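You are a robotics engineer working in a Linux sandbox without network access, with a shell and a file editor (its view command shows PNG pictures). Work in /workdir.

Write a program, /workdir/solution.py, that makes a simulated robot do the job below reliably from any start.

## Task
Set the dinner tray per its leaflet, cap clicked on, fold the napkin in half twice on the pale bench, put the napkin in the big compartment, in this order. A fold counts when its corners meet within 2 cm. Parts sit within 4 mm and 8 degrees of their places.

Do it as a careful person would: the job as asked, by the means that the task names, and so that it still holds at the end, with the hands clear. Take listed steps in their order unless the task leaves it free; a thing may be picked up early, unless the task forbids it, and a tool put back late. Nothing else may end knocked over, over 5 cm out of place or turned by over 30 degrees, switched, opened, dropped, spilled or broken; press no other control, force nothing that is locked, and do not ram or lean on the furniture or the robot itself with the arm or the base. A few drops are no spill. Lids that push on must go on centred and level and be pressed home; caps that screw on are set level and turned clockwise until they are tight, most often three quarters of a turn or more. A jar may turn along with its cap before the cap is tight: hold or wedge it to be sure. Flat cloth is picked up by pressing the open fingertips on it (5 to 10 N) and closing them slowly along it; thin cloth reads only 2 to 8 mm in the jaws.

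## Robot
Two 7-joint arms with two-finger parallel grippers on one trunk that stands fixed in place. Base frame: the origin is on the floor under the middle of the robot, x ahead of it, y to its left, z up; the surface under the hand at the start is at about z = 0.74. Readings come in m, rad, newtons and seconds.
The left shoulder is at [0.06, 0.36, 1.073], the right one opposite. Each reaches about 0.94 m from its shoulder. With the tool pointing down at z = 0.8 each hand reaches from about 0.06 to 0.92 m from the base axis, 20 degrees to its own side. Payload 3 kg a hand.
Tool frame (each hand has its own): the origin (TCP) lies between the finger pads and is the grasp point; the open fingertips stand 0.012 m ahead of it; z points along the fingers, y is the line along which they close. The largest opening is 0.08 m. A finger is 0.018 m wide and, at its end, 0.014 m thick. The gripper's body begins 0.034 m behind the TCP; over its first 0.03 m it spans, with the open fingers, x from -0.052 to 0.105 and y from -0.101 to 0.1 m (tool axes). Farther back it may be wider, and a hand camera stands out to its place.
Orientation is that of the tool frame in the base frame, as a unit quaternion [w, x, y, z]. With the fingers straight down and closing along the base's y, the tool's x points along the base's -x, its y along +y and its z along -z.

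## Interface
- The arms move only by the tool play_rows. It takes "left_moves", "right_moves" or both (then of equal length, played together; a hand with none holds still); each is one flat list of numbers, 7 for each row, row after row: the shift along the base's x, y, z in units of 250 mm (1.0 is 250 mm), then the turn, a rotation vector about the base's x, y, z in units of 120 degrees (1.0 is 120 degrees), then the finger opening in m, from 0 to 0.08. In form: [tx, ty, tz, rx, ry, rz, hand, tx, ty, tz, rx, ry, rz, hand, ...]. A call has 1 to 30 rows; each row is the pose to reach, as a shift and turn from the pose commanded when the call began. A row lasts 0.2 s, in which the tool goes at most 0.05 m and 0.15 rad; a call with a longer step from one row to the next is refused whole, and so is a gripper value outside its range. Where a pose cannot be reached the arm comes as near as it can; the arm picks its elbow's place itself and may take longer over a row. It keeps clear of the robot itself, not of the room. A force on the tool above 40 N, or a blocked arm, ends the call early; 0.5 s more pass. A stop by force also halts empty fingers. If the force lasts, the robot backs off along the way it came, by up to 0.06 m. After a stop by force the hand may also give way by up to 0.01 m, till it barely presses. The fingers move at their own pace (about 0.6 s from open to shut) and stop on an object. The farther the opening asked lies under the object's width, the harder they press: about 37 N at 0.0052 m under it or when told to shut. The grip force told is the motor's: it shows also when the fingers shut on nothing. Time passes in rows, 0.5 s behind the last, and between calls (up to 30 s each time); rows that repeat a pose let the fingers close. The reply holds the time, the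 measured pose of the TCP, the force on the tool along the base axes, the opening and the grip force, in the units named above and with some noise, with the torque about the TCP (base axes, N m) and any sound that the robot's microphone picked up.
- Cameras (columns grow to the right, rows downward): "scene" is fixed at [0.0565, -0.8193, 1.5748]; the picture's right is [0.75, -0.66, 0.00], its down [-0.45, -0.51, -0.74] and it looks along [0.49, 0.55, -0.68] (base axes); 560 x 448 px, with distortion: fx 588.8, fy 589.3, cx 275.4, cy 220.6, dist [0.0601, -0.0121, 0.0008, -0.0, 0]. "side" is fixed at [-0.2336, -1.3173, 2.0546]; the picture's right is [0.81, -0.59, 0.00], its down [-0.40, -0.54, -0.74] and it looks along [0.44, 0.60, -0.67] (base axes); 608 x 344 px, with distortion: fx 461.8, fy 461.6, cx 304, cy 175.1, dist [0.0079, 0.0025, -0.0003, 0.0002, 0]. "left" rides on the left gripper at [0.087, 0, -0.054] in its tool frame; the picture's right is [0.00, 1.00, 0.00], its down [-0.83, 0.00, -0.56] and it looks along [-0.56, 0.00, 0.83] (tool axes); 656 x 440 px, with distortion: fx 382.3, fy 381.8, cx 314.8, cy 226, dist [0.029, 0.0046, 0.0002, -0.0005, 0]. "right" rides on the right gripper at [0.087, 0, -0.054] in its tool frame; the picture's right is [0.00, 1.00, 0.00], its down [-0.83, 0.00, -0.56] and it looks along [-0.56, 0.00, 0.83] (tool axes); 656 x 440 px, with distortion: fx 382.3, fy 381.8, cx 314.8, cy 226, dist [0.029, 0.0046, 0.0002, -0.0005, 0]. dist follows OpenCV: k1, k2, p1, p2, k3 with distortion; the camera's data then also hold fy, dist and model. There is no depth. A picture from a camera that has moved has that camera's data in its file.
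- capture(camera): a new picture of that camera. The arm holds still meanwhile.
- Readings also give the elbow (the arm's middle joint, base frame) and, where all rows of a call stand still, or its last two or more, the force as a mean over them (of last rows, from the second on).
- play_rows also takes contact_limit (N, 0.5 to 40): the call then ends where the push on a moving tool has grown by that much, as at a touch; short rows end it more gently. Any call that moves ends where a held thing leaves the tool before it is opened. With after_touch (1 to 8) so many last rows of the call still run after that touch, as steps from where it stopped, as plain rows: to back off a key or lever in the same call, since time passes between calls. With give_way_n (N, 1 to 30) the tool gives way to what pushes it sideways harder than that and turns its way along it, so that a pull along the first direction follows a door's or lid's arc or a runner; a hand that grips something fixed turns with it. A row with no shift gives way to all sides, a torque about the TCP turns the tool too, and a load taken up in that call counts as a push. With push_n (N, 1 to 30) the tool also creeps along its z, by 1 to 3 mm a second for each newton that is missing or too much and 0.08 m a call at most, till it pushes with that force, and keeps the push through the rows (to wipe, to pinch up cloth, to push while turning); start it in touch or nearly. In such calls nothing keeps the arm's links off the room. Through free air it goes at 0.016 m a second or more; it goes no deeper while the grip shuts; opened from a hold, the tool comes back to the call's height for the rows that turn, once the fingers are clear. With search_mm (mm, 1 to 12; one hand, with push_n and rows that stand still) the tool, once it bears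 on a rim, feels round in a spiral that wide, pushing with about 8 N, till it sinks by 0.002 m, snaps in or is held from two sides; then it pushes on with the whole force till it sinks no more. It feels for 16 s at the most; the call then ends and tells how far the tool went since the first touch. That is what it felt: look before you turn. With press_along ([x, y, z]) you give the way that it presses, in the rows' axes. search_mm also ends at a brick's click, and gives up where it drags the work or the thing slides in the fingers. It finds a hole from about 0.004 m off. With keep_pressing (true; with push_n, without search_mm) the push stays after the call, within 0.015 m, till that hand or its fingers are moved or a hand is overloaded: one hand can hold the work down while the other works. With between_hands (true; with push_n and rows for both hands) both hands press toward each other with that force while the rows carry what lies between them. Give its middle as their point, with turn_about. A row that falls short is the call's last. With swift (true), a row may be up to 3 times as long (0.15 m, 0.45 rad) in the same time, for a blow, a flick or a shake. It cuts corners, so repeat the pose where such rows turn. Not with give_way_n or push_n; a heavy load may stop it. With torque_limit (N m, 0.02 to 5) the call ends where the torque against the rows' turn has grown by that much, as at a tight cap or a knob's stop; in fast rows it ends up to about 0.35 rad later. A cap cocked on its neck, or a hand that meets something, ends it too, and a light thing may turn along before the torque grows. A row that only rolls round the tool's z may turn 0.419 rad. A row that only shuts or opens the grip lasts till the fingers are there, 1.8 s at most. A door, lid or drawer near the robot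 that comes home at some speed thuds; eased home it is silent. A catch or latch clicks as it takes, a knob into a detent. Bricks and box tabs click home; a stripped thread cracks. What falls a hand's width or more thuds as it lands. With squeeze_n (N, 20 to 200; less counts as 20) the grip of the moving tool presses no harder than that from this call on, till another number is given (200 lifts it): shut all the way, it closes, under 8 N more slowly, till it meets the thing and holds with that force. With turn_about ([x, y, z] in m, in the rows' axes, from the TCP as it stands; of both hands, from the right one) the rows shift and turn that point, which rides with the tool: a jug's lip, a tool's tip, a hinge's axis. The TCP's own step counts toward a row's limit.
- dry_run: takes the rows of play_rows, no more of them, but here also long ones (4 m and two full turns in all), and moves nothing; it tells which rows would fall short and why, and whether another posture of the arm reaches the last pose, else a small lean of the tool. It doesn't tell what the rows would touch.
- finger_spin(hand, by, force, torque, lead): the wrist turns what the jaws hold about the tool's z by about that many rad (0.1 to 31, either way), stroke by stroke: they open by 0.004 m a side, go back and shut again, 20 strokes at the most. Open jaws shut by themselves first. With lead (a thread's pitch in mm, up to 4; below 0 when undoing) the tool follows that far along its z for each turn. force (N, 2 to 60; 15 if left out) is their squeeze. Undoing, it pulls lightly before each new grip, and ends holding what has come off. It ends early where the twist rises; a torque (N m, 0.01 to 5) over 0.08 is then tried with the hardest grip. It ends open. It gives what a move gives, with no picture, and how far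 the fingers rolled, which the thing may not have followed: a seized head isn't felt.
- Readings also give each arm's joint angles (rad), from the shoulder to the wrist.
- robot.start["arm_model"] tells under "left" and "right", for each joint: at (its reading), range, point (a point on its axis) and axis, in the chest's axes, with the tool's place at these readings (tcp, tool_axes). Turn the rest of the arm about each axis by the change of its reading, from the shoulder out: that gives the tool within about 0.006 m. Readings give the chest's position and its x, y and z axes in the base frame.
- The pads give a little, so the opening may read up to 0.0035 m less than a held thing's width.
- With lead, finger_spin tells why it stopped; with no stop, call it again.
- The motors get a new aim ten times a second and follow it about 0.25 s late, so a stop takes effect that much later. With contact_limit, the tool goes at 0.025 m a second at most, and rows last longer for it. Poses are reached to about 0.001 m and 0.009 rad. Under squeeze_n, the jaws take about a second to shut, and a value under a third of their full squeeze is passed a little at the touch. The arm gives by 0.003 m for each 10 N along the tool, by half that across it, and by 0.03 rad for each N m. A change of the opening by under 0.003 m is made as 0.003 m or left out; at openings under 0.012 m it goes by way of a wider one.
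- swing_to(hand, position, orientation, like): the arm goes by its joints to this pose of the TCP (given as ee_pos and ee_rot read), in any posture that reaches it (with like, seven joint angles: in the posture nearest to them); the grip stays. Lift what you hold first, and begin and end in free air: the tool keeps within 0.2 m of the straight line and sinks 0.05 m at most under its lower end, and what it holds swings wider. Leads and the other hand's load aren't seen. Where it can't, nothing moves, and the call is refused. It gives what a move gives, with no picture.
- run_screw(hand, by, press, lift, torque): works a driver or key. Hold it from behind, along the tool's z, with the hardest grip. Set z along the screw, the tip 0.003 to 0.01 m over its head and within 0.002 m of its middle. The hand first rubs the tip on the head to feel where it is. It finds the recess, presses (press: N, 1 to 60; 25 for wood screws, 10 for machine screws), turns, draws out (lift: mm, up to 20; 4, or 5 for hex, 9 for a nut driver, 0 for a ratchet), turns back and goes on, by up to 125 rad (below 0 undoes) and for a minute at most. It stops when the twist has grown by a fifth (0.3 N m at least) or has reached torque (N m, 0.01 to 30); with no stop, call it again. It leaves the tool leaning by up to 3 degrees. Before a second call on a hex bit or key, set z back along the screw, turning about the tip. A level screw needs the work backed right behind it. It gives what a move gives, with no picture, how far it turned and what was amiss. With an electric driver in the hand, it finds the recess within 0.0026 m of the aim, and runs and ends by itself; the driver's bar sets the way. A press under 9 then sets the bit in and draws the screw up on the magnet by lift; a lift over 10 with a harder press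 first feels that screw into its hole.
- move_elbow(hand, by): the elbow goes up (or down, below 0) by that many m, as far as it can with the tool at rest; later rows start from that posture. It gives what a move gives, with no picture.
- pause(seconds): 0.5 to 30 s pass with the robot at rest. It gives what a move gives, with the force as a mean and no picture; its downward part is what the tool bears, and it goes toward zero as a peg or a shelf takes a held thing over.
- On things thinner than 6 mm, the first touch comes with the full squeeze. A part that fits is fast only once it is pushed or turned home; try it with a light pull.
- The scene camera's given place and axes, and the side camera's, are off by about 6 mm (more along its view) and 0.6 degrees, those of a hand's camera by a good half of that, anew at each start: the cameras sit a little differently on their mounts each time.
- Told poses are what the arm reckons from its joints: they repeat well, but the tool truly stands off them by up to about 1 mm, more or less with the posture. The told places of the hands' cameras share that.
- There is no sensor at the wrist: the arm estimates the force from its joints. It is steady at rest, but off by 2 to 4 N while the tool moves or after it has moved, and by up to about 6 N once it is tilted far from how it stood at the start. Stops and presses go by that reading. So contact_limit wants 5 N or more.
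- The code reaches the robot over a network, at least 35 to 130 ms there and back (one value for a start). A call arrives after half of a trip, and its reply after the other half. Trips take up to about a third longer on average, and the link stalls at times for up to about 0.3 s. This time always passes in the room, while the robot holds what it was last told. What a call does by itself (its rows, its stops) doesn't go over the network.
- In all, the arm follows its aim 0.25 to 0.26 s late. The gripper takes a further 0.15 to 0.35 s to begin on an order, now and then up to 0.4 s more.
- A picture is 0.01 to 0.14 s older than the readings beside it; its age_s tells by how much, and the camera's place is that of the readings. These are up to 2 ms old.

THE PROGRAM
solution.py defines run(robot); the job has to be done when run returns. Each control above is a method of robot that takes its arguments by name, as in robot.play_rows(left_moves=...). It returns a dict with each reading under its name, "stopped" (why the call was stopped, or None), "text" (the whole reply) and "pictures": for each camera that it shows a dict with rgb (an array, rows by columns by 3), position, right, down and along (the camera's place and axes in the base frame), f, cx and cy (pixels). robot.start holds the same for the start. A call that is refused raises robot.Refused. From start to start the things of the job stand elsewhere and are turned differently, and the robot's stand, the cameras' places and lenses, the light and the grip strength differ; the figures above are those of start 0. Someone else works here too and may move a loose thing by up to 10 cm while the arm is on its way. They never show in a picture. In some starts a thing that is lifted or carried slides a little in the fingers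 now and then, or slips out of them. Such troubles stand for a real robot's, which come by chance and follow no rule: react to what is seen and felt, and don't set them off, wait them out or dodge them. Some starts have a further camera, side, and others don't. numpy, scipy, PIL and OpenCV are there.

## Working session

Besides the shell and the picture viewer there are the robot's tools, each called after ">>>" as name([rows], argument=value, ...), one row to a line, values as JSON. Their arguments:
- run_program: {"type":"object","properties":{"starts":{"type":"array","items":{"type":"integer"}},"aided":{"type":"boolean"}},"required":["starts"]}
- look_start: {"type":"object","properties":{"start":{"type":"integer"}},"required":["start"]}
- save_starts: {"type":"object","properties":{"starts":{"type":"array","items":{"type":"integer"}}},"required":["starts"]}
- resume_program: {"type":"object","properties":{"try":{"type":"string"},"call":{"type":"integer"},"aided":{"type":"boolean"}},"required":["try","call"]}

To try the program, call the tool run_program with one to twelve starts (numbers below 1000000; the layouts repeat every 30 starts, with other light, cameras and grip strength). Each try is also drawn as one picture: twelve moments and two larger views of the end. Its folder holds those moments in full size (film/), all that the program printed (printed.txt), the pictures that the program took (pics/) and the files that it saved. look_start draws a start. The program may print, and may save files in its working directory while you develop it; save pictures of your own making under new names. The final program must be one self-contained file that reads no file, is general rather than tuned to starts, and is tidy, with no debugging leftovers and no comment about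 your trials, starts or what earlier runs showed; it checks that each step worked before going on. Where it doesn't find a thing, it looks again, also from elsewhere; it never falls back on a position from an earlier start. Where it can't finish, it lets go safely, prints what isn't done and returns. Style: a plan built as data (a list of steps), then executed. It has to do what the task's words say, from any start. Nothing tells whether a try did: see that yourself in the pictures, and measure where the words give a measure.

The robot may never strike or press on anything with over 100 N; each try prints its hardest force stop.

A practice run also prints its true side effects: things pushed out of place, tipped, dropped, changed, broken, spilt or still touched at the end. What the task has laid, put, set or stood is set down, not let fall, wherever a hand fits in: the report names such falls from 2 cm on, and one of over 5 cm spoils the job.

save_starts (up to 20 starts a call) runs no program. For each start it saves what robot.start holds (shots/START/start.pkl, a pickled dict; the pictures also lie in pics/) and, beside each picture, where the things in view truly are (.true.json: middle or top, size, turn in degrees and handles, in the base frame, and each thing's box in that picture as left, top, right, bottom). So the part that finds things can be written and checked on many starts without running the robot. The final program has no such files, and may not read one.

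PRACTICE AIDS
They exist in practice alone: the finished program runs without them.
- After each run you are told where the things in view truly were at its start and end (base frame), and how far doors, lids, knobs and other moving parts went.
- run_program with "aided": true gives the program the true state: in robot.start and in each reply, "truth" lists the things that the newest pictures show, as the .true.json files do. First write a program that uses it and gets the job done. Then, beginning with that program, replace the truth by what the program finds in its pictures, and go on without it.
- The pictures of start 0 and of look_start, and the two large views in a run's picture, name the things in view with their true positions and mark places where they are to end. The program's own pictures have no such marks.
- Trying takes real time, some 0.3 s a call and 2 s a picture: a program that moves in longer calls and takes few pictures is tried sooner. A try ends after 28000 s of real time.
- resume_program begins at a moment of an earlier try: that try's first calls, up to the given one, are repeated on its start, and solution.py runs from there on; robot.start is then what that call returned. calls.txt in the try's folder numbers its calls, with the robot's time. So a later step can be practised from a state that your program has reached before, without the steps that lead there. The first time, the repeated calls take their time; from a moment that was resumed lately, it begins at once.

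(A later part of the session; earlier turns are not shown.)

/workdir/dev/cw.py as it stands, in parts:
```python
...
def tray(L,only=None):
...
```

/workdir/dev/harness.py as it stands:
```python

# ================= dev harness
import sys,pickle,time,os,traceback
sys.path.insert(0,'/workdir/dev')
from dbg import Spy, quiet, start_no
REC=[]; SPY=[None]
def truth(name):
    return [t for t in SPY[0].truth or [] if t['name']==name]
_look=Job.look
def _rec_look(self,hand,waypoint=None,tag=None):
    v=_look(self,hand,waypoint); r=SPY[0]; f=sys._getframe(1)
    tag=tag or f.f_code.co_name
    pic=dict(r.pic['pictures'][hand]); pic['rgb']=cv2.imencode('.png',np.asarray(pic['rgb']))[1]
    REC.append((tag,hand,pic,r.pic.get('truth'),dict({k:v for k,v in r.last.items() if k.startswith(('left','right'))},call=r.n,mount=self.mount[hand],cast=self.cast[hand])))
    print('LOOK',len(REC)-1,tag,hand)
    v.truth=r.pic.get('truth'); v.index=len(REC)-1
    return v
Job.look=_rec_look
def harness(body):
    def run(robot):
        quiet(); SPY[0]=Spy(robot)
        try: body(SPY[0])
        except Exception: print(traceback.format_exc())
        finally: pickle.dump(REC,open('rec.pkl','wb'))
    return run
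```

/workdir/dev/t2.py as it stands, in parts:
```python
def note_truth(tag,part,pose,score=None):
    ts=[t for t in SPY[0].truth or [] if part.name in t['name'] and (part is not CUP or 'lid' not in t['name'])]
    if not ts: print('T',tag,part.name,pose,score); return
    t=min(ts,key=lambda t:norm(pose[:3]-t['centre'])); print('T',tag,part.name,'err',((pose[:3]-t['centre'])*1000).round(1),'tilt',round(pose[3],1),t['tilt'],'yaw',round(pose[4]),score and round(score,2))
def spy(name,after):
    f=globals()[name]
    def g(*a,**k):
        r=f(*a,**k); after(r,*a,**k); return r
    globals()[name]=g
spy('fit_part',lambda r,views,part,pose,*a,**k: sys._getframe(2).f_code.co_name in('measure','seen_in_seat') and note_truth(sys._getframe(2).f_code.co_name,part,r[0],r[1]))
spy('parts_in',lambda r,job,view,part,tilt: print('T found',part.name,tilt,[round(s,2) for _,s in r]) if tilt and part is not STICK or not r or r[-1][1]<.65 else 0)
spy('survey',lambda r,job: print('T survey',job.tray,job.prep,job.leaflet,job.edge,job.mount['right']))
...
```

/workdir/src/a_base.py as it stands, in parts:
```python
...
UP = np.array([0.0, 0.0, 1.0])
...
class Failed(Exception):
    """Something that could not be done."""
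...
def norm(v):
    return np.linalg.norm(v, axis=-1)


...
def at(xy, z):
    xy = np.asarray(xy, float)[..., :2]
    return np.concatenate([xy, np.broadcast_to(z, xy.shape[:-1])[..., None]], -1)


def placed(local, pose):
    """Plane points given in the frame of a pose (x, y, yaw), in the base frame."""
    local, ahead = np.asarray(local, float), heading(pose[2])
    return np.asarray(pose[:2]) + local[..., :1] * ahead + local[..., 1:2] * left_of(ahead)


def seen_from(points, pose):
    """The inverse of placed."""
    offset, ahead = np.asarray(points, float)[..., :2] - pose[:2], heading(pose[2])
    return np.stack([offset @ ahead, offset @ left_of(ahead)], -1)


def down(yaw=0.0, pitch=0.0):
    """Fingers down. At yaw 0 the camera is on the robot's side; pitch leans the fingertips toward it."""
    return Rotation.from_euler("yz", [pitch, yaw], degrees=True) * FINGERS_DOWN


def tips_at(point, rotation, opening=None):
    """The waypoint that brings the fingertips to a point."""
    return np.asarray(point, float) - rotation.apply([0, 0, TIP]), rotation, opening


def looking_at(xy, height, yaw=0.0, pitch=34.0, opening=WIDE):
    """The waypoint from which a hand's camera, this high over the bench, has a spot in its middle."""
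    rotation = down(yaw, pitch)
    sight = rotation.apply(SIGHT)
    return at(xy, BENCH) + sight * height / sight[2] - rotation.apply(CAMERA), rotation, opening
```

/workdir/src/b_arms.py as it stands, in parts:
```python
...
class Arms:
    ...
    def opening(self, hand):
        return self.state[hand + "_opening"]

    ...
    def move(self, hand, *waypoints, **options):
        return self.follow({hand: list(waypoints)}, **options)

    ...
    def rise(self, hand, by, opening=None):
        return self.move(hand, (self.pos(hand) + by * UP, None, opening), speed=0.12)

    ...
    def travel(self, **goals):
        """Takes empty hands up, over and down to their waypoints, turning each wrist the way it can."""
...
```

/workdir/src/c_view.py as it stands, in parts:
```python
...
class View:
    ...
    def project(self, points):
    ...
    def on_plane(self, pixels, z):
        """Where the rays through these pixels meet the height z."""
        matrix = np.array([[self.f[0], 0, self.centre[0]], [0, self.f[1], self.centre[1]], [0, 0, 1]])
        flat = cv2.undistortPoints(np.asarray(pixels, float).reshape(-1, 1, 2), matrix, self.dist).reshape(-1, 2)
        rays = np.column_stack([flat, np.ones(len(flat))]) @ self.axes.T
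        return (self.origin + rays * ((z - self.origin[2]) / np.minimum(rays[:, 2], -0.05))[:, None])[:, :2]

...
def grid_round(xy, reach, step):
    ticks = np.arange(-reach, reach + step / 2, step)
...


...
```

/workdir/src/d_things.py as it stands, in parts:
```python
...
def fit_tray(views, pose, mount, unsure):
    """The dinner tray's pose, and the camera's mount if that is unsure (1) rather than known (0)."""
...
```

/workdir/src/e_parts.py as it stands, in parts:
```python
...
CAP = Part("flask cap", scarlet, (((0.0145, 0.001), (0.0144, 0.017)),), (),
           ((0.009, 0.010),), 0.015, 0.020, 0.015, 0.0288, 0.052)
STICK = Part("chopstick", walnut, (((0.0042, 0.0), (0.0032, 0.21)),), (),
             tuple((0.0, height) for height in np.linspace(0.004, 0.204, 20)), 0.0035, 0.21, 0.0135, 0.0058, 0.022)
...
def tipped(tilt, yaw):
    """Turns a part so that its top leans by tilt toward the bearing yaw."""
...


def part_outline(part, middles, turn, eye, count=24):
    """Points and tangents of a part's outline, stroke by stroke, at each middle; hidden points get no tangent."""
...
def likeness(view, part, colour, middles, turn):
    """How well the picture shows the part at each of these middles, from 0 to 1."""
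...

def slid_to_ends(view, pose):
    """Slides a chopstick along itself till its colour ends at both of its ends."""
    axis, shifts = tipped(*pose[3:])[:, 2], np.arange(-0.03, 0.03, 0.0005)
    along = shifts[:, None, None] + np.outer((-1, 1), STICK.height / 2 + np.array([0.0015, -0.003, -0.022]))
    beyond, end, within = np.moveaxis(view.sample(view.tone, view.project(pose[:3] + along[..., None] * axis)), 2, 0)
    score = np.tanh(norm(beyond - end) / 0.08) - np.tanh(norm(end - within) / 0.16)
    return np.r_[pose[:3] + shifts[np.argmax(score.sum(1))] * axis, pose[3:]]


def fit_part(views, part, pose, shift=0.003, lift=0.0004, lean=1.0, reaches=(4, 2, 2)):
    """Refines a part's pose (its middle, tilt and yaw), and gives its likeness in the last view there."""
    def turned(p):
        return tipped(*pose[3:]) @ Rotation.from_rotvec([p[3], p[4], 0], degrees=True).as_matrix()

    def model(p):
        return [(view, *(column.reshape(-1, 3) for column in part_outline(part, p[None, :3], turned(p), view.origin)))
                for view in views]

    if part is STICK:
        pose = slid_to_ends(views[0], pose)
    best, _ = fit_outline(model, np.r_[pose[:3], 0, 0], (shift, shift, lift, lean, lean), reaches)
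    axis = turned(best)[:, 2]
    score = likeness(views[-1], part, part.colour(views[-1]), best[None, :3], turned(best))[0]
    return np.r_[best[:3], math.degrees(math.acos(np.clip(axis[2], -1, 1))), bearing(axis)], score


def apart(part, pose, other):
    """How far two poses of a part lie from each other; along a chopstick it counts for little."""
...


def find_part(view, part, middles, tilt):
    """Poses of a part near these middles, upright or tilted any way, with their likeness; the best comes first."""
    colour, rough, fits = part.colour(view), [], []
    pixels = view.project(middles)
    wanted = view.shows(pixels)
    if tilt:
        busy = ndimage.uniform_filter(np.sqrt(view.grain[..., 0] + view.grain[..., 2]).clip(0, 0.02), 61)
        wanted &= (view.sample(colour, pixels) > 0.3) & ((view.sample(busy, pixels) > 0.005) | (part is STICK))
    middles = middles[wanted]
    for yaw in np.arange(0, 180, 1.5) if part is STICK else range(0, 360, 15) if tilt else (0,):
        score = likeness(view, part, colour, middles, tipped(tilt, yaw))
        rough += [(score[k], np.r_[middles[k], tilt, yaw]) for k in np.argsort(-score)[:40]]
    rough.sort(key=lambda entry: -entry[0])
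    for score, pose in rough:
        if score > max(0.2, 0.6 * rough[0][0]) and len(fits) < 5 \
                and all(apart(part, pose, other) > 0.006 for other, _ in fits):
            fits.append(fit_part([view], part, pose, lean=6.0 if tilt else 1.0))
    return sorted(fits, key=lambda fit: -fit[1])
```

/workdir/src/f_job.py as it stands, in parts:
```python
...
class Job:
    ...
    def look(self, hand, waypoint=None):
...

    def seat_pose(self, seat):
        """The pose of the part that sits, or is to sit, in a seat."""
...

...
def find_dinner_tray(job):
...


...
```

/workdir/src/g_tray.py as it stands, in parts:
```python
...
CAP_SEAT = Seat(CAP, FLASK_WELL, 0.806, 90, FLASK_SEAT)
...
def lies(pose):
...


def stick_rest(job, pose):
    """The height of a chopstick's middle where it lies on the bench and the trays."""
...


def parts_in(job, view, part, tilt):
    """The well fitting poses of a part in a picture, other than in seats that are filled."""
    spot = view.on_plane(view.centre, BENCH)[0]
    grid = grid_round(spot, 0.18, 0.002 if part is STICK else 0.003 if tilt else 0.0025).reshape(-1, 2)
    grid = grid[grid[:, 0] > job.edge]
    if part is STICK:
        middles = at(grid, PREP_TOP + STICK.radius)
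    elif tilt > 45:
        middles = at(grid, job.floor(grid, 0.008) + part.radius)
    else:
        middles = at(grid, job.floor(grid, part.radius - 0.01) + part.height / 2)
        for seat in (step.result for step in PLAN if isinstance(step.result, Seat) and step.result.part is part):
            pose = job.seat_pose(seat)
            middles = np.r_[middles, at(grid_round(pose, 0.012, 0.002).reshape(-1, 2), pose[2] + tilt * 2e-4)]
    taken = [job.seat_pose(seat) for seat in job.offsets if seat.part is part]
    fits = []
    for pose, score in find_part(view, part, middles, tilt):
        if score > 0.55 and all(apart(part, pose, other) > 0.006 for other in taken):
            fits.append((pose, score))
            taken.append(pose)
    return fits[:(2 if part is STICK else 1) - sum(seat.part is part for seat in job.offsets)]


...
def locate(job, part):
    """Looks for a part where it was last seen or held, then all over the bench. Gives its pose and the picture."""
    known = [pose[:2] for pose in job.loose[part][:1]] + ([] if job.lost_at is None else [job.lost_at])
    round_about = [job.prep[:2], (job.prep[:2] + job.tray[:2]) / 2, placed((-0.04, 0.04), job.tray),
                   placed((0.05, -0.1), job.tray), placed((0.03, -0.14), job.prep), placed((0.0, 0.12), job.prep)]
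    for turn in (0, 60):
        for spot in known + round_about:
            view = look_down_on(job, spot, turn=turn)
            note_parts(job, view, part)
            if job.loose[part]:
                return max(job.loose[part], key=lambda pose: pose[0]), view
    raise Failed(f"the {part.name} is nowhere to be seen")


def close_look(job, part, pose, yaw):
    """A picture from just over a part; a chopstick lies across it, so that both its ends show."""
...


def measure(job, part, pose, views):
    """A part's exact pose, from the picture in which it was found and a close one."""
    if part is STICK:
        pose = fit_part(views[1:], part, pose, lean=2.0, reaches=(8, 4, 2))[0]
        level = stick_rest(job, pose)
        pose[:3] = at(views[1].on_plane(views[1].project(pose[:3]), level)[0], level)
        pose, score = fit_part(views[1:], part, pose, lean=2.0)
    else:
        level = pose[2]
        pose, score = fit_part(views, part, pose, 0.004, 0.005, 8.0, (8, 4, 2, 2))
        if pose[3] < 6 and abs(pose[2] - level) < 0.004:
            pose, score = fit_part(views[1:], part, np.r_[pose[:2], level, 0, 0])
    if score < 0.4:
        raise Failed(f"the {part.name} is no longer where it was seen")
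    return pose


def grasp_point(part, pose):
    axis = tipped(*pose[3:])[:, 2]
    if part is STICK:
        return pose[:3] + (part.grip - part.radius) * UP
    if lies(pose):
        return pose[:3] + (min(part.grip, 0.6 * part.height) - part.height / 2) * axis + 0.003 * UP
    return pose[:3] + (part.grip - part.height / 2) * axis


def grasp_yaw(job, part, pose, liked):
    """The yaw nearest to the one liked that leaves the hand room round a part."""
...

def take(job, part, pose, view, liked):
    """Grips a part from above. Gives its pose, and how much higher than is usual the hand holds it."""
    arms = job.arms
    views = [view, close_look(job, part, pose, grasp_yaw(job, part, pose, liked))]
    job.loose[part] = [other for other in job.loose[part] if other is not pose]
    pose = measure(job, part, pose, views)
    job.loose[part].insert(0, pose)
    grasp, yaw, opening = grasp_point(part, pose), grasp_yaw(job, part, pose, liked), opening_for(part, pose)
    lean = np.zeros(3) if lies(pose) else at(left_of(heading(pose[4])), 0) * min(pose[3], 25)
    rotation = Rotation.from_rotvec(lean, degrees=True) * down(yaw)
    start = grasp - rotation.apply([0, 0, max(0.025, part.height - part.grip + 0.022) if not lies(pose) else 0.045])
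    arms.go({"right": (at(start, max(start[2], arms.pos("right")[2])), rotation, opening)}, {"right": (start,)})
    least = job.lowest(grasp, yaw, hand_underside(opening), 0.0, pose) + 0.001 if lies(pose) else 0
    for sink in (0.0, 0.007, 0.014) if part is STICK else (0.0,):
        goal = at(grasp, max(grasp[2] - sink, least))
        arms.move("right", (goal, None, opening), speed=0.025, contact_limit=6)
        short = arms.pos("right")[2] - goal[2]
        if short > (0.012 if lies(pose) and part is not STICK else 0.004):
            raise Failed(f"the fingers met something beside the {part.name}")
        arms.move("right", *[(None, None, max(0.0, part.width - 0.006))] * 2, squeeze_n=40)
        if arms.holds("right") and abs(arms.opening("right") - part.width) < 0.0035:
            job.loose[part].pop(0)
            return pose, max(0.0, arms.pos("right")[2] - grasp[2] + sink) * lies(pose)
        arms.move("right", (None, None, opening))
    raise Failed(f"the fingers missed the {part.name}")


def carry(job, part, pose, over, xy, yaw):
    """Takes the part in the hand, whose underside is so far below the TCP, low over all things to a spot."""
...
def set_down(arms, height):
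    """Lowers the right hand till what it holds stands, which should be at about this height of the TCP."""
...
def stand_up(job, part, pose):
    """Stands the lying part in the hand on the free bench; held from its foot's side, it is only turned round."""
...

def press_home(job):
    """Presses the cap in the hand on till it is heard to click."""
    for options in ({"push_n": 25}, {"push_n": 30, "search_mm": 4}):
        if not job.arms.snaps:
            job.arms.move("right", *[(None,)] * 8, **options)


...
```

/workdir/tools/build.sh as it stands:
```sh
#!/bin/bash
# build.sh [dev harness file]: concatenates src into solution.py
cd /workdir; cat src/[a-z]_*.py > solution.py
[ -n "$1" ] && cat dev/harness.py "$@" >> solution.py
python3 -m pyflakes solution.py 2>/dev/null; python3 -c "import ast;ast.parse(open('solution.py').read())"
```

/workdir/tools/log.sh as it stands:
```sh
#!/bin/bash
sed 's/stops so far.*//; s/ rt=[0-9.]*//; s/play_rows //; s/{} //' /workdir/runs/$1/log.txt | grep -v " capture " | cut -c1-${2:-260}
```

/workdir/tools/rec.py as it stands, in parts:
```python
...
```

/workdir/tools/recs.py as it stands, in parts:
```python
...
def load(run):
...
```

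```bash
cd /workdir; tools/log.sh 072_start9 170 | grep -v "^  #\|^LOOK" ; tools/log.sh 072_start9 170 | grep -A24 "STEP lay the first chopstick in the slot fill" | tail -12
```

```text
STEP look round <lambda>
T found tea cup 0 [np.float64(0.62)]
T found chopstick 90 [np.float64(0.74), np.float64(0.63)]
T survey [ 0.5221 -0.5235  0.1376] [0.4333 0.1074 0.6978] [ 0.7562 -0.039   6.    ] 0.29700000000000015 [-0.0029  0.0027 -0.0001  0.0035  0.0051  0.0028]
STEP stand the tea cup in its well fill_seat
T found vinegar flask 0 [np.float64(0.65)]
T measure tea cup err [0.5 1.7 0.5] tilt 1.4 0 yaw 59 0.89
T measure tea cup err [0.4 1.5 0.1] tilt 0.4 0 yaw 73 0.89
STEP stand the tea cup in its well check_seat
T seen_in_seat tea cup err [ 0.3  1.5 -0. ] tilt 0.1 0 yaw 96 0.97
T offsets {'tea cup': [0.1, -0.6]} [ 0.5224 -0.5236  0.1455]
STEP stand the dipping dish in its well fill_seat
T measure dipping dish err [ 3.4  4.2 -3.7] tilt 3.2 0 yaw -67 0.82
STEP stand the dipping dish in its well check_seat
T seen_in_seat tea cup err [ 1.   1.6 -0. ] tilt 0.3 0 yaw 157 0.96
T seen_in_seat dipping dish err [ 1.5  6.2 -6.5] tilt 0.1 17 yaw -69 0.97
T offsets {'tea cup': [0.1, -0.6], 'dipping dish': [0.6, -0.9]} [ 0.5229 -0.5236  0.185 ]
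STEP put the lid on the cup fill_seat
T found vinegar flask 0 [np.float64(0.63)]
T found chopstick 90 [np.float64(0.6)]
T measure tea cup lid err [1.3 1.3 0.5] tilt 0.3 0 yaw 5 0.98
T measure tea cup lid err [1.4 1.2 0.4] tilt 0.3 0 yaw 47 0.97
STEP put the lid on the cup check_seat
T seen_in_seat tea cup err [0.4 1.  0. ] tilt 0.5 0 yaw -168 0.62
T seen_in_seat dipping dish err [ 1.2  5.8 -6.5] tilt 0.1 17 yaw -45 0.98
T seen_in_seat tea cup lid err [1.1 1.6 0.5] tilt 0.5 0 yaw 45 0.9
T offsets {'tea cup': [0.1, -0.6], 'dipping dish': [0.6, -0.9], 'tea cup lid': [0.7, 0.5]} [ 0.5226 -0.5236  0.1755]
STEP stand the vinegar flask in its well fill_seat
T measure vinegar flask err [0.1 1.1 1.1] tilt 0.1 0 yaw 136 0.66
T measure vinegar flask err [0.2 1.5 0.3] tilt 0.4 0 yaw 120 0.68
STEP stand the vinegar flask in its well check_seat
T seen_in_seat tea cup err [ 0.9  0.6 -0. ] tilt 0.6 0 yaw -152 0.63
T seen_in_seat dipping dish err [ 1.2  5.5 -6.5] tilt 0.1 17 yaw -55 0.99
T seen_in_seat tea cup lid err [1.2 1.4 0.5] tilt 0.4 0 yaw 44 0.9
T seen_in_seat vinegar flask err [0.8 1.3 0.1] tilt 0.4 0 yaw -91 0.83
T offsets {'tea cup': [0.1, -0.6], 'dipping dish': [0.6, -0.9], 'tea cup lid': [0.7, 0.5], 'vinegar flask': [0.9, -0.5]} [ 0.5227 -0.524   0.1444]
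STEP click the cap on the flask fill_seat
T measure flask cap err [ 0.   0.9 -0. ] tilt 1.1 0 yaw -139 0.97
T measure flask cap err [-0.   0.9  0. ] tilt 0.0 0 yaw -102 0.97
STEP click the cap on the flask check_seat
T seen_in_seat tea cup err [ 0.7  1.3 -0. ] tilt 0.6 0 yaw -157 0.64
T seen_in_seat dipping dish err [ 0.2  6.  -6.5] tilt 0.1 17 yaw -53 0.99
T seen_in_seat tea cup lid err [1.2 1.9 0.5] tilt 0.4 0 yaw 49 0.92
T seen_in_seat vinegar flask err [0.3 1.5 0. ] tilt 0.3 0 yaw 151 0.2
T seen_in_seat flask cap err [0.5 1.3 0. ] tilt 0.0 0 yaw -157 0.91
T offsets {'tea cup': [0.1, -0.6], 'dipping dish': [0.6, -0.9], 'tea cup lid': [0.7, 0.5], 'vinegar flask': [0.9, -0.5], 'flask cap': [0.7, 0.1]} [ 0.5225 -0.5235  0.1933
STEP lay the first chopstick in the slot fill_seat
T found chopstick 90 [np.float64(0.83), np.float64(0.56)]
T measure chopstick err [0.6 2.3 0.6] tilt 91.1 0 yaw 91 0.85
T measure chopstick err [0.6 2.  0.5] tilt 90.9 0 yaw 91 0.85
STEP lay the first chopstick in the slot check_seat
T seen_in_seat tea cup err [ 0.4  1.  -0. ] tilt 0.7 0 yaw -151 0.63
T seen_in_seat dipping dish err [ 1.1  5.9 -6.5] tilt 0.1 17 yaw -56 0.99
T seen_in_seat tea cup lid err [0.6 1.8 0.5] tilt 0.5 0 yaw 36 0.9
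T seen_in_seat vinegar flask err [0.9 1.2 0. ] tilt 0.4 0 yaw 148 0.19
T seen_in_seat flask cap err [0.9 1.1 0. ] tilt 0.1 0 yaw -157 0.9
T seen_in_seat chopstick err [0.9 4.9 0. ] tilt 90.1 0 yaw 90 0.7
T offsets {'tea cup': [0.1, -0.6], 'dipping dish': [0.6, -0.9], 'tea cup lid': [0.7, 0.5], 'vinegar flask': [0.9, -0.5], 'flask cap': [0.7, 0.1], 'chopstick': [-0.6, 3.0]
STEP lay the second chopstick in the slot fill_seat
T measure chopstick err [0.7 2.3 0.5] tilt 91.3 0 yaw 91 0.87
T measure chopstick err [0.7 2.2 0.5] tilt 91.1 0 yaw 91 0.87
STEP lay the second chopstick in the slot check_seat
T seen_in_seat tea cup err [0.7 1.4 0. ] tilt 0.3 0 yaw 180 0.63
T seen_in_seat dipping dish err [ 1.2  5.9 -6.5] tilt 0.1 17 yaw -53 0.99
T seen_in_seat tea cup lid err [0.8 1.8 0.5] tilt 0.4 0 yaw 39 0.9
T seen_in_seat vinegar flask err [1.1 1.5 0. ] tilt 0.5 0 yaw 137 0.19
T seen_in_seat flask cap err [1.1 1.2 0. ] tilt 0.1 0 yaw -110 0.9
T seen_in_seat chopstick err [0.8 4.7 0. ] tilt 90.0 0 yaw 90 0.73
T seen_in_seat chopstick err [-0.2  1.8 -0. ] tilt 90.3 0 yaw 90 0.87
T offsets {'tea cup': [0.1, -0.6], 'dipping dish': [0.6, -0.9], 'tea cup lid': [0.7, 0.5], 'vinegar flask': [0.9, -0.5], 'flask cap': [0.7, 0.1], 'chopstick': [0.3, -0.2]
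The job is done.
  #114 t=244.7 | r[2] [0.3766, 0.1072, 0.7795] F[-0.2, 0.1, -1.8] o=0.0057 g=25.1
  #115 t=248.5 | r[16] [0.3768, -0.2084, 0.7644] F[-0.1, 0.7, -0.8] o=0.0057 g=25.4
  #116 t=252.2 | r[16] [0.3798, -0.5241, 0.8377] F[0.5, 0.4, 0.6] o=0.0057 g=25.0
  #117 t=253.4 | r[3] [0.3803, -0.5241, 0.791] F[-0.1, 0.1, 0.0] o=0.0057 g=24.7
  #118 {'contact_limit': 6} t=255.0 | r[5] [0.3803, -0.5241, 0.77] F[-0.4, 0.9, -0.7] o=0.0057 g=24.8
  #119 t=256.4 | r[1] [0.3798, -0.524, 0.7702] F[0.5, 0.8, -0.6] o=0.0126 g=0.0
  #120 t=257.6 | r[3] [0.3788, -0.5238, 0.8295] F[1.4, 0.7, -2.5] o=0.0126 g=0.1
STEP lay the first chopstick in the slot check_seat
  #121 t=261.4 | r[16] [0.443, -0.5246, 0.8997] F[-0.6, -0.6, 0.4] o=0.0796 g=0.1
LOOK 27 check_seat right
T seen_in_seat tea cup err [ 0.4  1.  -0. ] tilt 0.7 0 yaw -151 0.63
T seen_in_seat dipping dish err [ 1.1  5.9 -6.5] tilt 0.1 17 yaw -56 0.99
```

```bash
cd /workdir; tools/log.sh 072_start9 150 | grep -A22 "STEP stand the dipping dish in its well fill" | cut -c1-150; python3 - <<'E'
import sys; sys.path.insert(0,'/workdir/tools'); import recs
r=recs.load('072_start9')
for i in range(11,17): print(i,r[i][0],[(t['centre'],t['tilt']) for t in r[i][3] if 'dish' in t['name']])
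E
python3 tools/rec.py 2 0.8 '13|14|15|27' 072_start9
```

```text
STEP stand the dipping dish in its well fill_seat
  #38 t=78.3 | r[16] [0.4, 0.0889, 0.9652] F[-0.8, -0.2, -0.9] o=0.0798 g=0.2
LOOK 13 look_down_on right
  #40 t=86.7 | r[8] [0.4332, 0.1064, 0.8118] F[-0.3, -0.4, 0.9] o=0.0798 g=0.0
LOOK 14 close_look right
T measure dipping dish err [ 3.4  4.2 -3.7] tilt 3.2 0 yaw -67 0.82
  #42 t=88.1 | r[2] [0.4334, 0.1057, 0.7908] F[0.3, 0.4, 0.2] o=0.0798 g=0.0
  #43 {'contact_limit': 6} t=89.6 | r[5] [0.4339, 0.1081, 0.7665] F[0.6, 0.8, 1.1] o=0.0798 g=0.0
  #44 {'squeeze_n': 40} t=91.0 | r[2] [0.434, 0.1081, 0.7666] F[1.0, 0.9, 1.1] o=0.0554 g=19.5
  #45 t=92.6 | r[4] [0.434, 0.1076, 0.809] F[0.3, 0.8, -1.2] o=0.0554 g=20.0
  #46 t=97.4 | r[21] [0.5291, -0.2088, 0.7764] F[0.8, 0.2, -1.1] o=0.0554 g=19.8
  #47 t=102.3 | r[21] [0.4295, -0.5242, 0.7941] F[0.3, -0.3, -0.3] o=0.0554 g=19.7
  #48 t=103.1 | r[1] [0.4294, -0.5244, 0.7863] F[-0.1, -0.1, 0.0] o=0.0554 g=19.1
  #49 {'contact_limit': 6} t=104.4 | r[4] [0.4305, -0.5246, 0.7778] F[0.3, -0.1, -0.3] o=0.0554 g=19.0 || stopped in row 4 (right hand): touch
  #50 t=105.4 | r[1] [0.4307, -0.5245, 0.7779] F[0.2, 0.3, 0.0] o=0.0695 g=0.0
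  #51 t=106.6 | r[3] [0.4298, -0.5249, 0.8381] F[0.1, 0.2, -1.5] o=0.0695 g=0.1
STEP stand the dipping dish in its well check_seat
  #52 t=110.3 | r[16] [0.4425, -0.5238, 0.8994] F[0.5, -1.0, 1.2] o=0.08 g=0.1
LOOK 15 check_seat right
T seen_in_seat tea cup err [ 1.   1.6 -0. ] tilt 0.3 0 yaw 157 0.96
T seen_in_seat dipping dish err [ 1.5  6.2 -6.5] tilt 0.1 17 yaw -69 0.97
T offsets {'tea cup': [0.1, -0.6], 'dipping dish': [0.6, -0.9]} [ 0.5229 -0.5236  0.185 ]
STEP put the lid on the cup fill_seat
11 close_look [([0.43, 0.104, 0.757], 0)]
12 check_seat [([0.43, 0.104, 0.757], 0)]
13 look_down_on [([0.43, 0.104, 0.757], 0)]
14 close_look [([0.43, 0.104, 0.757], 0)]
15 check_seat [([0.429, -0.531, 0.765], 17)]
16 look_down_on [([0.429, -0.531, 0.765], 17)]
```

View /workdir/view/out.png

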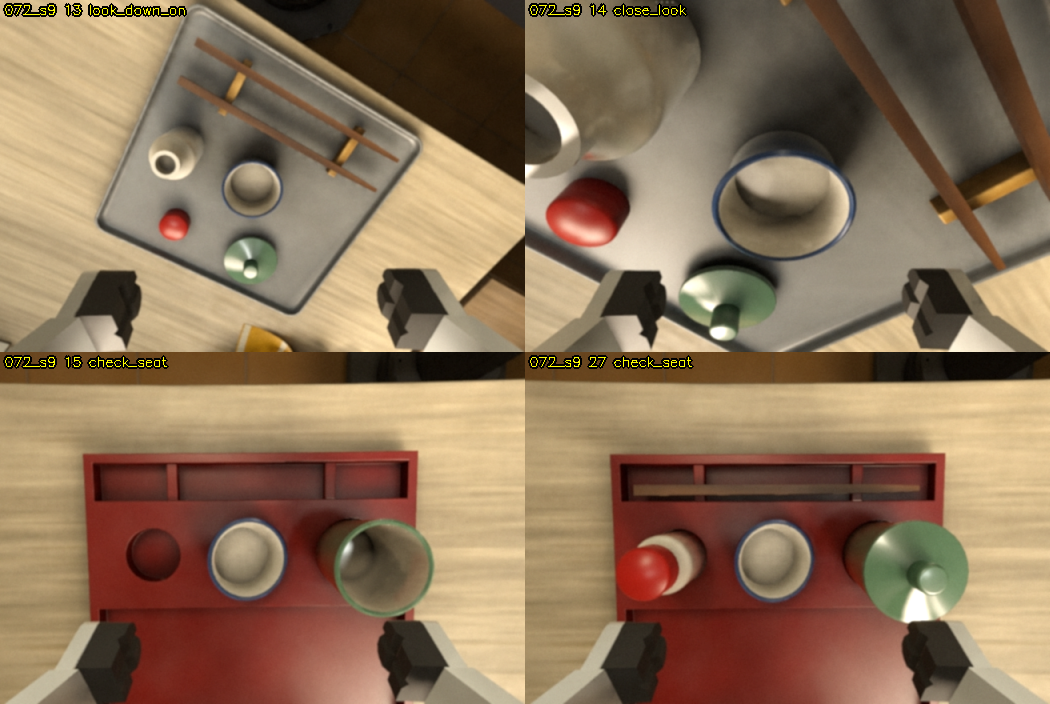

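```bash
cd /workdir; python3 - <<'E'
s=open('src/e_parts.py').read()
s=s.replace('def fit_part(views, part,','def fit_part(view, part,').replace('and gives its likeness in the last view there','and gives its likeness there')
s=s.replace('''        return [(view, *(column.reshape(-1, 3) for column in part_outline(part, p[None, :3], turned(p), view.origin)))
                for view in views]
''','''        return [(view, *(column.reshape(-1, 3) for column in part_outline(part, p[None, :3], turned(p), view.origin)))]
''').replace('slid_to_ends(views[0], pose)','slid_to_ends(view, pose)').replace('likeness(views[-1], part, part.colour(views[-1]),','likeness(view, part, part.colour(view),')
s=s.replace('lean=1.0, reaches=(4, 2, 2))','lean=1.0, reaches=(3, 2, 2))')
s=s.replace('''    if tilt:
        busy =''','''    if tilt > 45:
        busy =''')
s=s.replace('''range(0, 360, 15) if tilt else (0,):''','''range(0, 360, 15 if tilt > 45 else 30) if tilt else (0,):''')
s=s.replace('''fits.append(fit_part([view], part, pose, lean=6.0 if tilt else 1.0))''','''fits.append(fit_part(view, part, pose, *((0.003, 0.003, 6.0) if tilt and part is not STICK else ())))''')
open('src/e_parts.py','w').write(s)
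s=open('src/g_tray.py').read()
s=s.replace('return max(job.loose[part], key=lambda pose: pose[0]), view','return max(job.loose[part], key=lambda pose: pose[0])')
s=s.replace(' Gives its pose and the picture.','')
a=s.index('def measure('); b=s.index('def grasp_point(')
s=s[:a]+'''def measure(job, part, pose, yaw):
    """A part's exact pose from a close look; None if it isn't near the pose given."""
    view = close_look(job, part, pose, yaw)
    around = grid_round(pose, 0.009, 0.001).reshape(-1, 2)
    if part is STICK:
        pose = fit_part(view, part, pose, lean=2.0, reaches=(6, 3, 2))[0]
        level = stick_rest(job, pose)
        pose[:3] = at(view.on_plane(view.project(pose[:3]), level)[0], level)
        fits = [fit_part(view, part, pose, lean=2.0)]
    elif lies(pose):
        fits = find_part(view, part, at(around[::2], pose[2]), 90)
    else:
        fits = find_part(view, part, at(around, pose[2]), 0)[:1]
        freed = fits and fit_part(view, part, fits[0][0], 0.003, 0.003, 8.0)[0]
        if not fits or fits[0][1] < 0.55 or freed[3] > 4 or abs(freed[2] - pose[2]) > 0.003:
            middles = at(around[::2], pose[2])
            sight = (view.origin - middles) / (view.origin - middles)[:, 2:]
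            middles = np.concatenate([middles + sight * rise for rise in (-0.004, 0.001, 0.006)])
            fits = [(found, score + 0.04) for found, score in fits]
            fits += [fit for tilt in (8, 20) for fit in find_part(view, part, middles, tilt)]
    pose, score = max(fits, key=lambda fit: fit[1], default=(None, 0))
    return pose if score > 0.45 else None


'''+s[b:]
a=s.index('def take('); b=s.index('    grasp, yaw, opening = grasp_point')
s=s[:a]+'''def spot_part(job, seat):
    """Finds a seat's part and measures its pose."""
    part = seat.part
    for _ in range(3):
        rough = locate(job, part)
        pose = measure(job, part, rough, grasp_yaw(job, part, rough, seat.yaw))
        job.loose[part] = [other for other in job.loose[part] if other is not rough]
        if pose is not None:
            job.loose[part].insert(0, pose)
            return pose
        job.lost_at = rough[:2]
    raise Failed(f"the {part.name} does not show from close by")


def take(job, part, pose, liked):
    """Grips a part from above. Gives how much higher than is usual the hand holds it."""
    arms = job.arms
'''+s[b:]
s=s.replace('return pose, max(0.0, arms.pos','return max(0.0, arms.pos')
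a=s.index('def press_home(')
s=s[:a]+'''def press_home(arms):
    """Presses the cap in the hand on till it is heard to click."""
    for options in ({"push_n": 25}, {"push_n": 30, "search_mm": 4}):
        if not arms.snaps:
            arms.move("right", *[(None,)] * 8, **options)


def press_down(arms, pose):
    """Presses a cap that sits on the flask home with the shut fingertips."""
    top = at(pose, pose[2] + CAP.height / 2)
    arms.travel(right=tips_at(top + 0.03 * UP, down(90), 0.0))
    arms.move("right", tips_at(top, down(90)), speed=0.025, contact_limit=6)
    arms.move("right", *[(None,)] * 8, push_n=28)
    arms.rise("right", 0.05)
    arms.snaps += 1


def off_seat(job, seat, pose):
    """How far a part stands off its seat, in the tray's frame; None if it doesn't sit in it."""
    if pose is None:
        return None
    offset, meant = seen_from(pose, job.tray) - seat.spot, job.seat_pose(seat)
    turn = norm(tipped(*pose[3:])[:, 2] - tipped(*meant[3:])[:, 2])
    near = norm(offset / (0.004, 0.0065 if seat.part is STICK else 0.004)) < 1 and abs(pose[2] - meant[2]) < 0.004
    return offset if near and turn < math.radians(6) else None


def fill_seat(job, seat):
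    arms, part = job.arms, seat.part
    for _ in range(3):
        pose = spot_part(job, seat)
        if off_seat(job, seat, pose) is not None:
            if part is CAP:
                press_down(arms, pose)
            return
        raised = take(job, part, pose, seat.yaw)
        if part is STICK or not lies(pose):
            break
        stand_up(job, part, pose)
    else:
        raise Failed(f"the {part.name} does not stay upright")
    goal = job.seat_pose(seat)
    carry(job, part, pose, part.grip + raised, goal, seat.yaw + job.tray[2])
    height = seat.foot + part.grip + raised + seat.drop
    arms.snaps = 0
    if set_down(arms, height + 0.005 * (part is STICK)) < 0.012 and part is CAP:
        press_home(arms)
    arms.move("right", (None, None, 0.0125 if part is STICK else arms.opening("right") + 0.014))
    arms.rise("right", 0.06)
    job.lost_at = goal[:2]


def check_seat(job, seat):
    """Looks whether a seat has been filled, and whether the earlier ones still are."""
    pose = measure(job, seat.part, job.seat_pose(seat), seat.yaw + job.tray[2])
    for _ in range(2):
        view = job.look("right", looking_at(placed((-0.10, 0), job.tray), 0.25, 0, 24))
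        job.tray, _, traced = fit_tray([view], job.tray, job.mount["right"], 0)
        if traced > 0.5:
            break
        find_dinner_tray(job)
    fits = {other: fit_part(view, other.part, job.seat_pose(other), 0.002) for other in job.offsets}
    shown = [other for other, (found, score) in fits.items() if score > 0.4 and off_seat(job, other, found) is not None]
    if off_seat(job, seat, pose) is not None and (seat is not CAP_SEAT or job.arms.snaps):
        job.offsets[seat] = off_seat(job, seat, pose)
        job.loose[seat.part] = [other for other in job.loose[seat.part] if apart(seat.part, other, pose) > 0.006]
        job.lost_at = None
        shown.append(seat)
    job.offsets = {other: offset for other, offset in job.offsets.items()
                   if other in shown or other in [top.under for top in shown]}
    job.done = (job.done - set(fits)) | set(job.offsets)


'''
open('src/g_tray.py','w').write(s)
s=open('dev/t2.py').read()
s=s.replace("spy('fit_part',lambda r,views,part,pose,*a,**k: sys._getframe(2).f_code.co_name in('measure','seen_in_seat') and note_truth(sys._getframe(2).f_code.co_name,part,r[0],r[1]))",
"spy('measure',lambda r,job,part,*a: note_truth('measure',part,r) if r is not None else print('T measure none',part.name))\nspy('find_part',lambda r,view,part,m,tilt: sys._getframe(2).f_code.co_name!='parts_in' and print('T   close',tilt,[(round(p[3]),round(float(s),2)) for p,s in r[:3]]))")
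s=s.replace("[round(s,2) for _,s in r]) if tilt and part is not STICK or not r or r[-1][1]<.65","[round(float(s),2) for _,s in r]) if tilt and part is not STICK or not r or r[-1][1]<.6")
open('dev/t2.py','w').write(s)
E
tools/build.sh dev/t2.py; sed -n 48,56p runs/072_start9/calls.txt
```

```text
48 103.1 s play_rows
49 104.4 s play_rows
50 105.4 s play_rows
51 106.6 s play_rows
52 110.3 s play_rows
53 110.4 s capture
54 111.6 s play_rows
55 113.9 s swing_to
56 117.8 s play_rows
```

```bash
cd /workdir; tools/build.sh dev/t2.py; echo 'PLAN[3:]=[]' >> solution.py
```

```text
(no output)
```

>>> resume_program(try="072_start9", call=51, aided=true)

```text
start 9: the program ran to its end; ended at 215 s after 50 calls; force stops 0; side effects: none; picture: runs/073_start9/film.png
truly, at the start (base frame, m): tea cup middle [0.429, 0.186, 0.78], turned -89.0 degrees; dipping dish middle [0.43, 0.104, 0.757], turned -89.0 degrees; vinegar flask middle [0.431, 0.028, 0.779], turned -89.0 degrees; tea cup lid middle [0.507, 0.147, 0.758], turned -89.0 degrees; walnut chopstick middle [0.341, 0.105, 0.759], turned -89.0 degrees; walnut chopstick middle [0.375, 0.105, 0.759], turned -89.0 degrees; flask cap middle [0.508, 0.057, 0.754], turned -89.0 degrees; napkin middle [0.672, 0.265, 0.757], its own corners [[0.613, 0.327, 0.741], [0.594, 0.187, 0.741], [0.751, 0.199, 0.741], [0.734, 0.344, 0.741]], 25% lying open; pale bench top [0.696, -0.25, 0.74], turned -90.0 degrees; big compartment top [0.576, -0.525, 0.745], turned -90.0 degrees; dinner tray leaflet middle [0.87, -0.243, 0.873], turned -84.0 degrees; bamboo peg middle [0.597, 0.525, 0.791], turned -90.0 degrees; bamboo peg middle [0.553, 0.525, 0.791], turned -90.0 degrees; dinner tray middle [0.521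, -0.525, 0.748], turned -90.0 degrees; bamboo peg middle [0.509, 0.525, 0.791], turned -90.0 degrees; chopstick cup middle [0.686, 0.548, 0.79], turned -90.0 degrees
truly, at the end (base frame, m): tea cup middle [0.429, -0.451, 0.781], turned -90.0 degrees; dipping dish middle [0.429, -0.527, 0.764], turned -47.0 degrees; vinegar flask middle [0.431, 0.028, 0.779], turned -89.0 degrees; tea cup lid middle [0.507, 0.147, 0.758], turned -89.0 degrees; walnut chopstick middle [0.341, 0.105, 0.759], turned -89.0 degrees; walnut chopstick middle [0.375, 0.105, 0.759], turned -89.0 degrees; flask cap middle [0.508, 0.057, 0.754], turned -89.0 degrees; napkin middle [0.672, 0.265, 0.757], its own corners [[0.613, 0.327, 0.741], [0.594, 0.187, 0.741], [0.751, 0.199, 0.741], [0.734, 0.344, 0.741]], 25% lying open; pale bench top [0.696, -0.25, 0.74], turned -90.0 degrees; big compartment top [0.578, -0.525, 0.745], turned -90.0 degrees; dinner tray middle [0.523, -0.525, 0.748], turned -90.0 degrees; bamboo peg middle [0.465, 0.525, 0.791], turned -90.0 degrees; bamboo peg middle [0.509, 0.525, 0.791], turned -90.0 degrees; bamboo peg middle [0.465, 0.57, 0.791], turned -90.0 degrees; bamboo peg middle [0.553, 0.525, 0.791], turned -90.0 degrees; bamboo peg middle [0.509, 0.57, 0.791], turned -90.0 degrees
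```

```bash
cd /workdir; tools/log.sh 073_start9 150 | grep -v "^LOOK" | sed -n '/STEP stand the tea cup in its well fill/,$p' | cut -c1-140;  python3 tools/rec.py 2 0.8 'close_look' 073_start9
```

```text
STEP stand the tea cup in its well fill_seat
  #22 t=149.5 | r[4] [0.404, 0.0896, 0.9648] F[0.4, 0.0, 0.1] o=0.08 g=0.0
T found tea cup 0 []
T found tea cup 18 []
T found tea cup 90 []
T found dipping dish 0 []
  #24 t=159.9 | r[10] [0.4435, -0.2113, 0.9658] F[-0.1, 0.7, -0.3] o=0.08 g=0.0
T found tea cup 0 []
T found tea cup 18 []
T found tea cup 90 []
T found dipping dish 0 []
T found tea cup lid 0 []
T found vinegar flask 0 []
T found flask cap 0 []
T found chopstick 90 []
  #26 t=169.6 | r[8] [0.4467, -0.4843, 0.9652] F[0.3, 0.7, 0.2] o=0.08 g=0.1
T found tea cup lid 0 []
T found vinegar flask 0 [0.59]
T found chopstick 90 []
  #28 t=178.4 | r[14] [0.4313, -0.4481, 0.8573] F[0.5, 0.2, 0.5] o=0.08 g=0.1
T   close 0 [(0, 0.82)]
T measure tea cup err [1.5 2.7 0.1] tilt 0.4 0 yaw -122 None
STEP stand the tea cup in its well check_seat
  #30 t=180.0 | r[4] [0.4291, -0.4491, 0.8569] F[-0.2, 0.0, -0.1] o=0.08 g=0.2
T   close 0 [(0, 0.85)]
T measure tea cup err [0.2 1.4 0. ] tilt 0.1 0 yaw 112 None
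  #32 t=183.9 | r[15] [0.434, -0.5241, 0.9054] F[1.4, 1.3, 0.6] o=0.08 g=0.0
T offsets {'tea cup': [-0.3, -0.6]} [ 0.5226 -0.524   0.0558]
STEP stand the dipping dish in its well fill_seat
  #34 t=185.6 | r[5] [0.3977, -0.5287, 0.9648] F[0.4, -0.8, -0.1] o=0.08 g=0.1
T found tea cup lid 0 []
T found vinegar flask 0 []
T found chopstick 90 []
  #36 t=195.2 | r[14] [0.4326, -0.5272, 0.8511] F[0.4, 0.4, -0.8] o=0.08 g=0.0
T   close 0 [(0, 0.67), (0, 0.54)]
T measure dipping dish err [ 2.7  2.3 -6.5] tilt 0.1 17 yaw 51 None
  #38 t=196.9 | r[3] [0.4326, -0.5286, 0.7968] F[0.0, 0.6, -0.6] o=0.08 g=0.1
  #39 {'contact_limit': 6} t=198.7 | r[6] [0.4318, -0.5287, 0.7722] F[-0.3, -0.7, 3.5] o=0.08 g=0.1
  #40 {'squeeze_n': 40} t=200.5 | r[2] [0.4317, -0.5286, 0.7721] F[-0.8, 0.3, 1.2] o=0.0557 g=24.6
  #41 t=202.7 | r[8] [0.4314, -0.5289, 0.8628] F[1.5, 0.7, -0.7] o=0.0557 g=24.8
  #42 t=203.5 | r[1] [0.4294, -0.5244, 0.8637] F[0.2, -0.8, -1.5] o=0.0557 g=24.9
  #43 t=205.1 | r[5] [0.4299, -0.5241, 0.7872] F[0.1, -0.2, -1.0] o=0.0557 g=24.7
  #44 {'contact_limit': 6} t=206.7 | r[5] [0.4303, -0.5241, 0.7717] F[0.7, 0.7, 0.0] o=0.0557 g=24.2 || stopped in row 5 (right hand): touch
  #45 t=207.9 | r[1] [0.4293, -0.5239, 0.7722] F[-0.2, -0.2, 0.0] o=0.0697 g=0.0
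  #46 t=209.1 | r[3] [0.4289, -0.5238, 0.832] F[0.7, 0.7, -2.0] o=0.0697 g=0.1
STEP stand the dipping dish in its well check_seat
  #47 t=210.6 | r[5] [0.4304, -0.5247, 0.8515] F[-0.3, 0.6, -0.9] o=0.0796 g=0.0
T   close 0 [(0, 0.73), (0, 0.62)]
T measure dipping dish err [ 2.   2.1 -5.5] tilt 0.1 15 yaw 103 None
  #49 t=214.5 | r[15] [0.4345, -0.5243, 0.9047] F[0.4, -0.6, -0.8] o=0.0796 g=0.1
T offsets {'tea cup': [-0.3, -0.6], 'dipping dish': [0.0, -1.1]} [ 0.524  -0.5235  0.1801]
The job is done.
```

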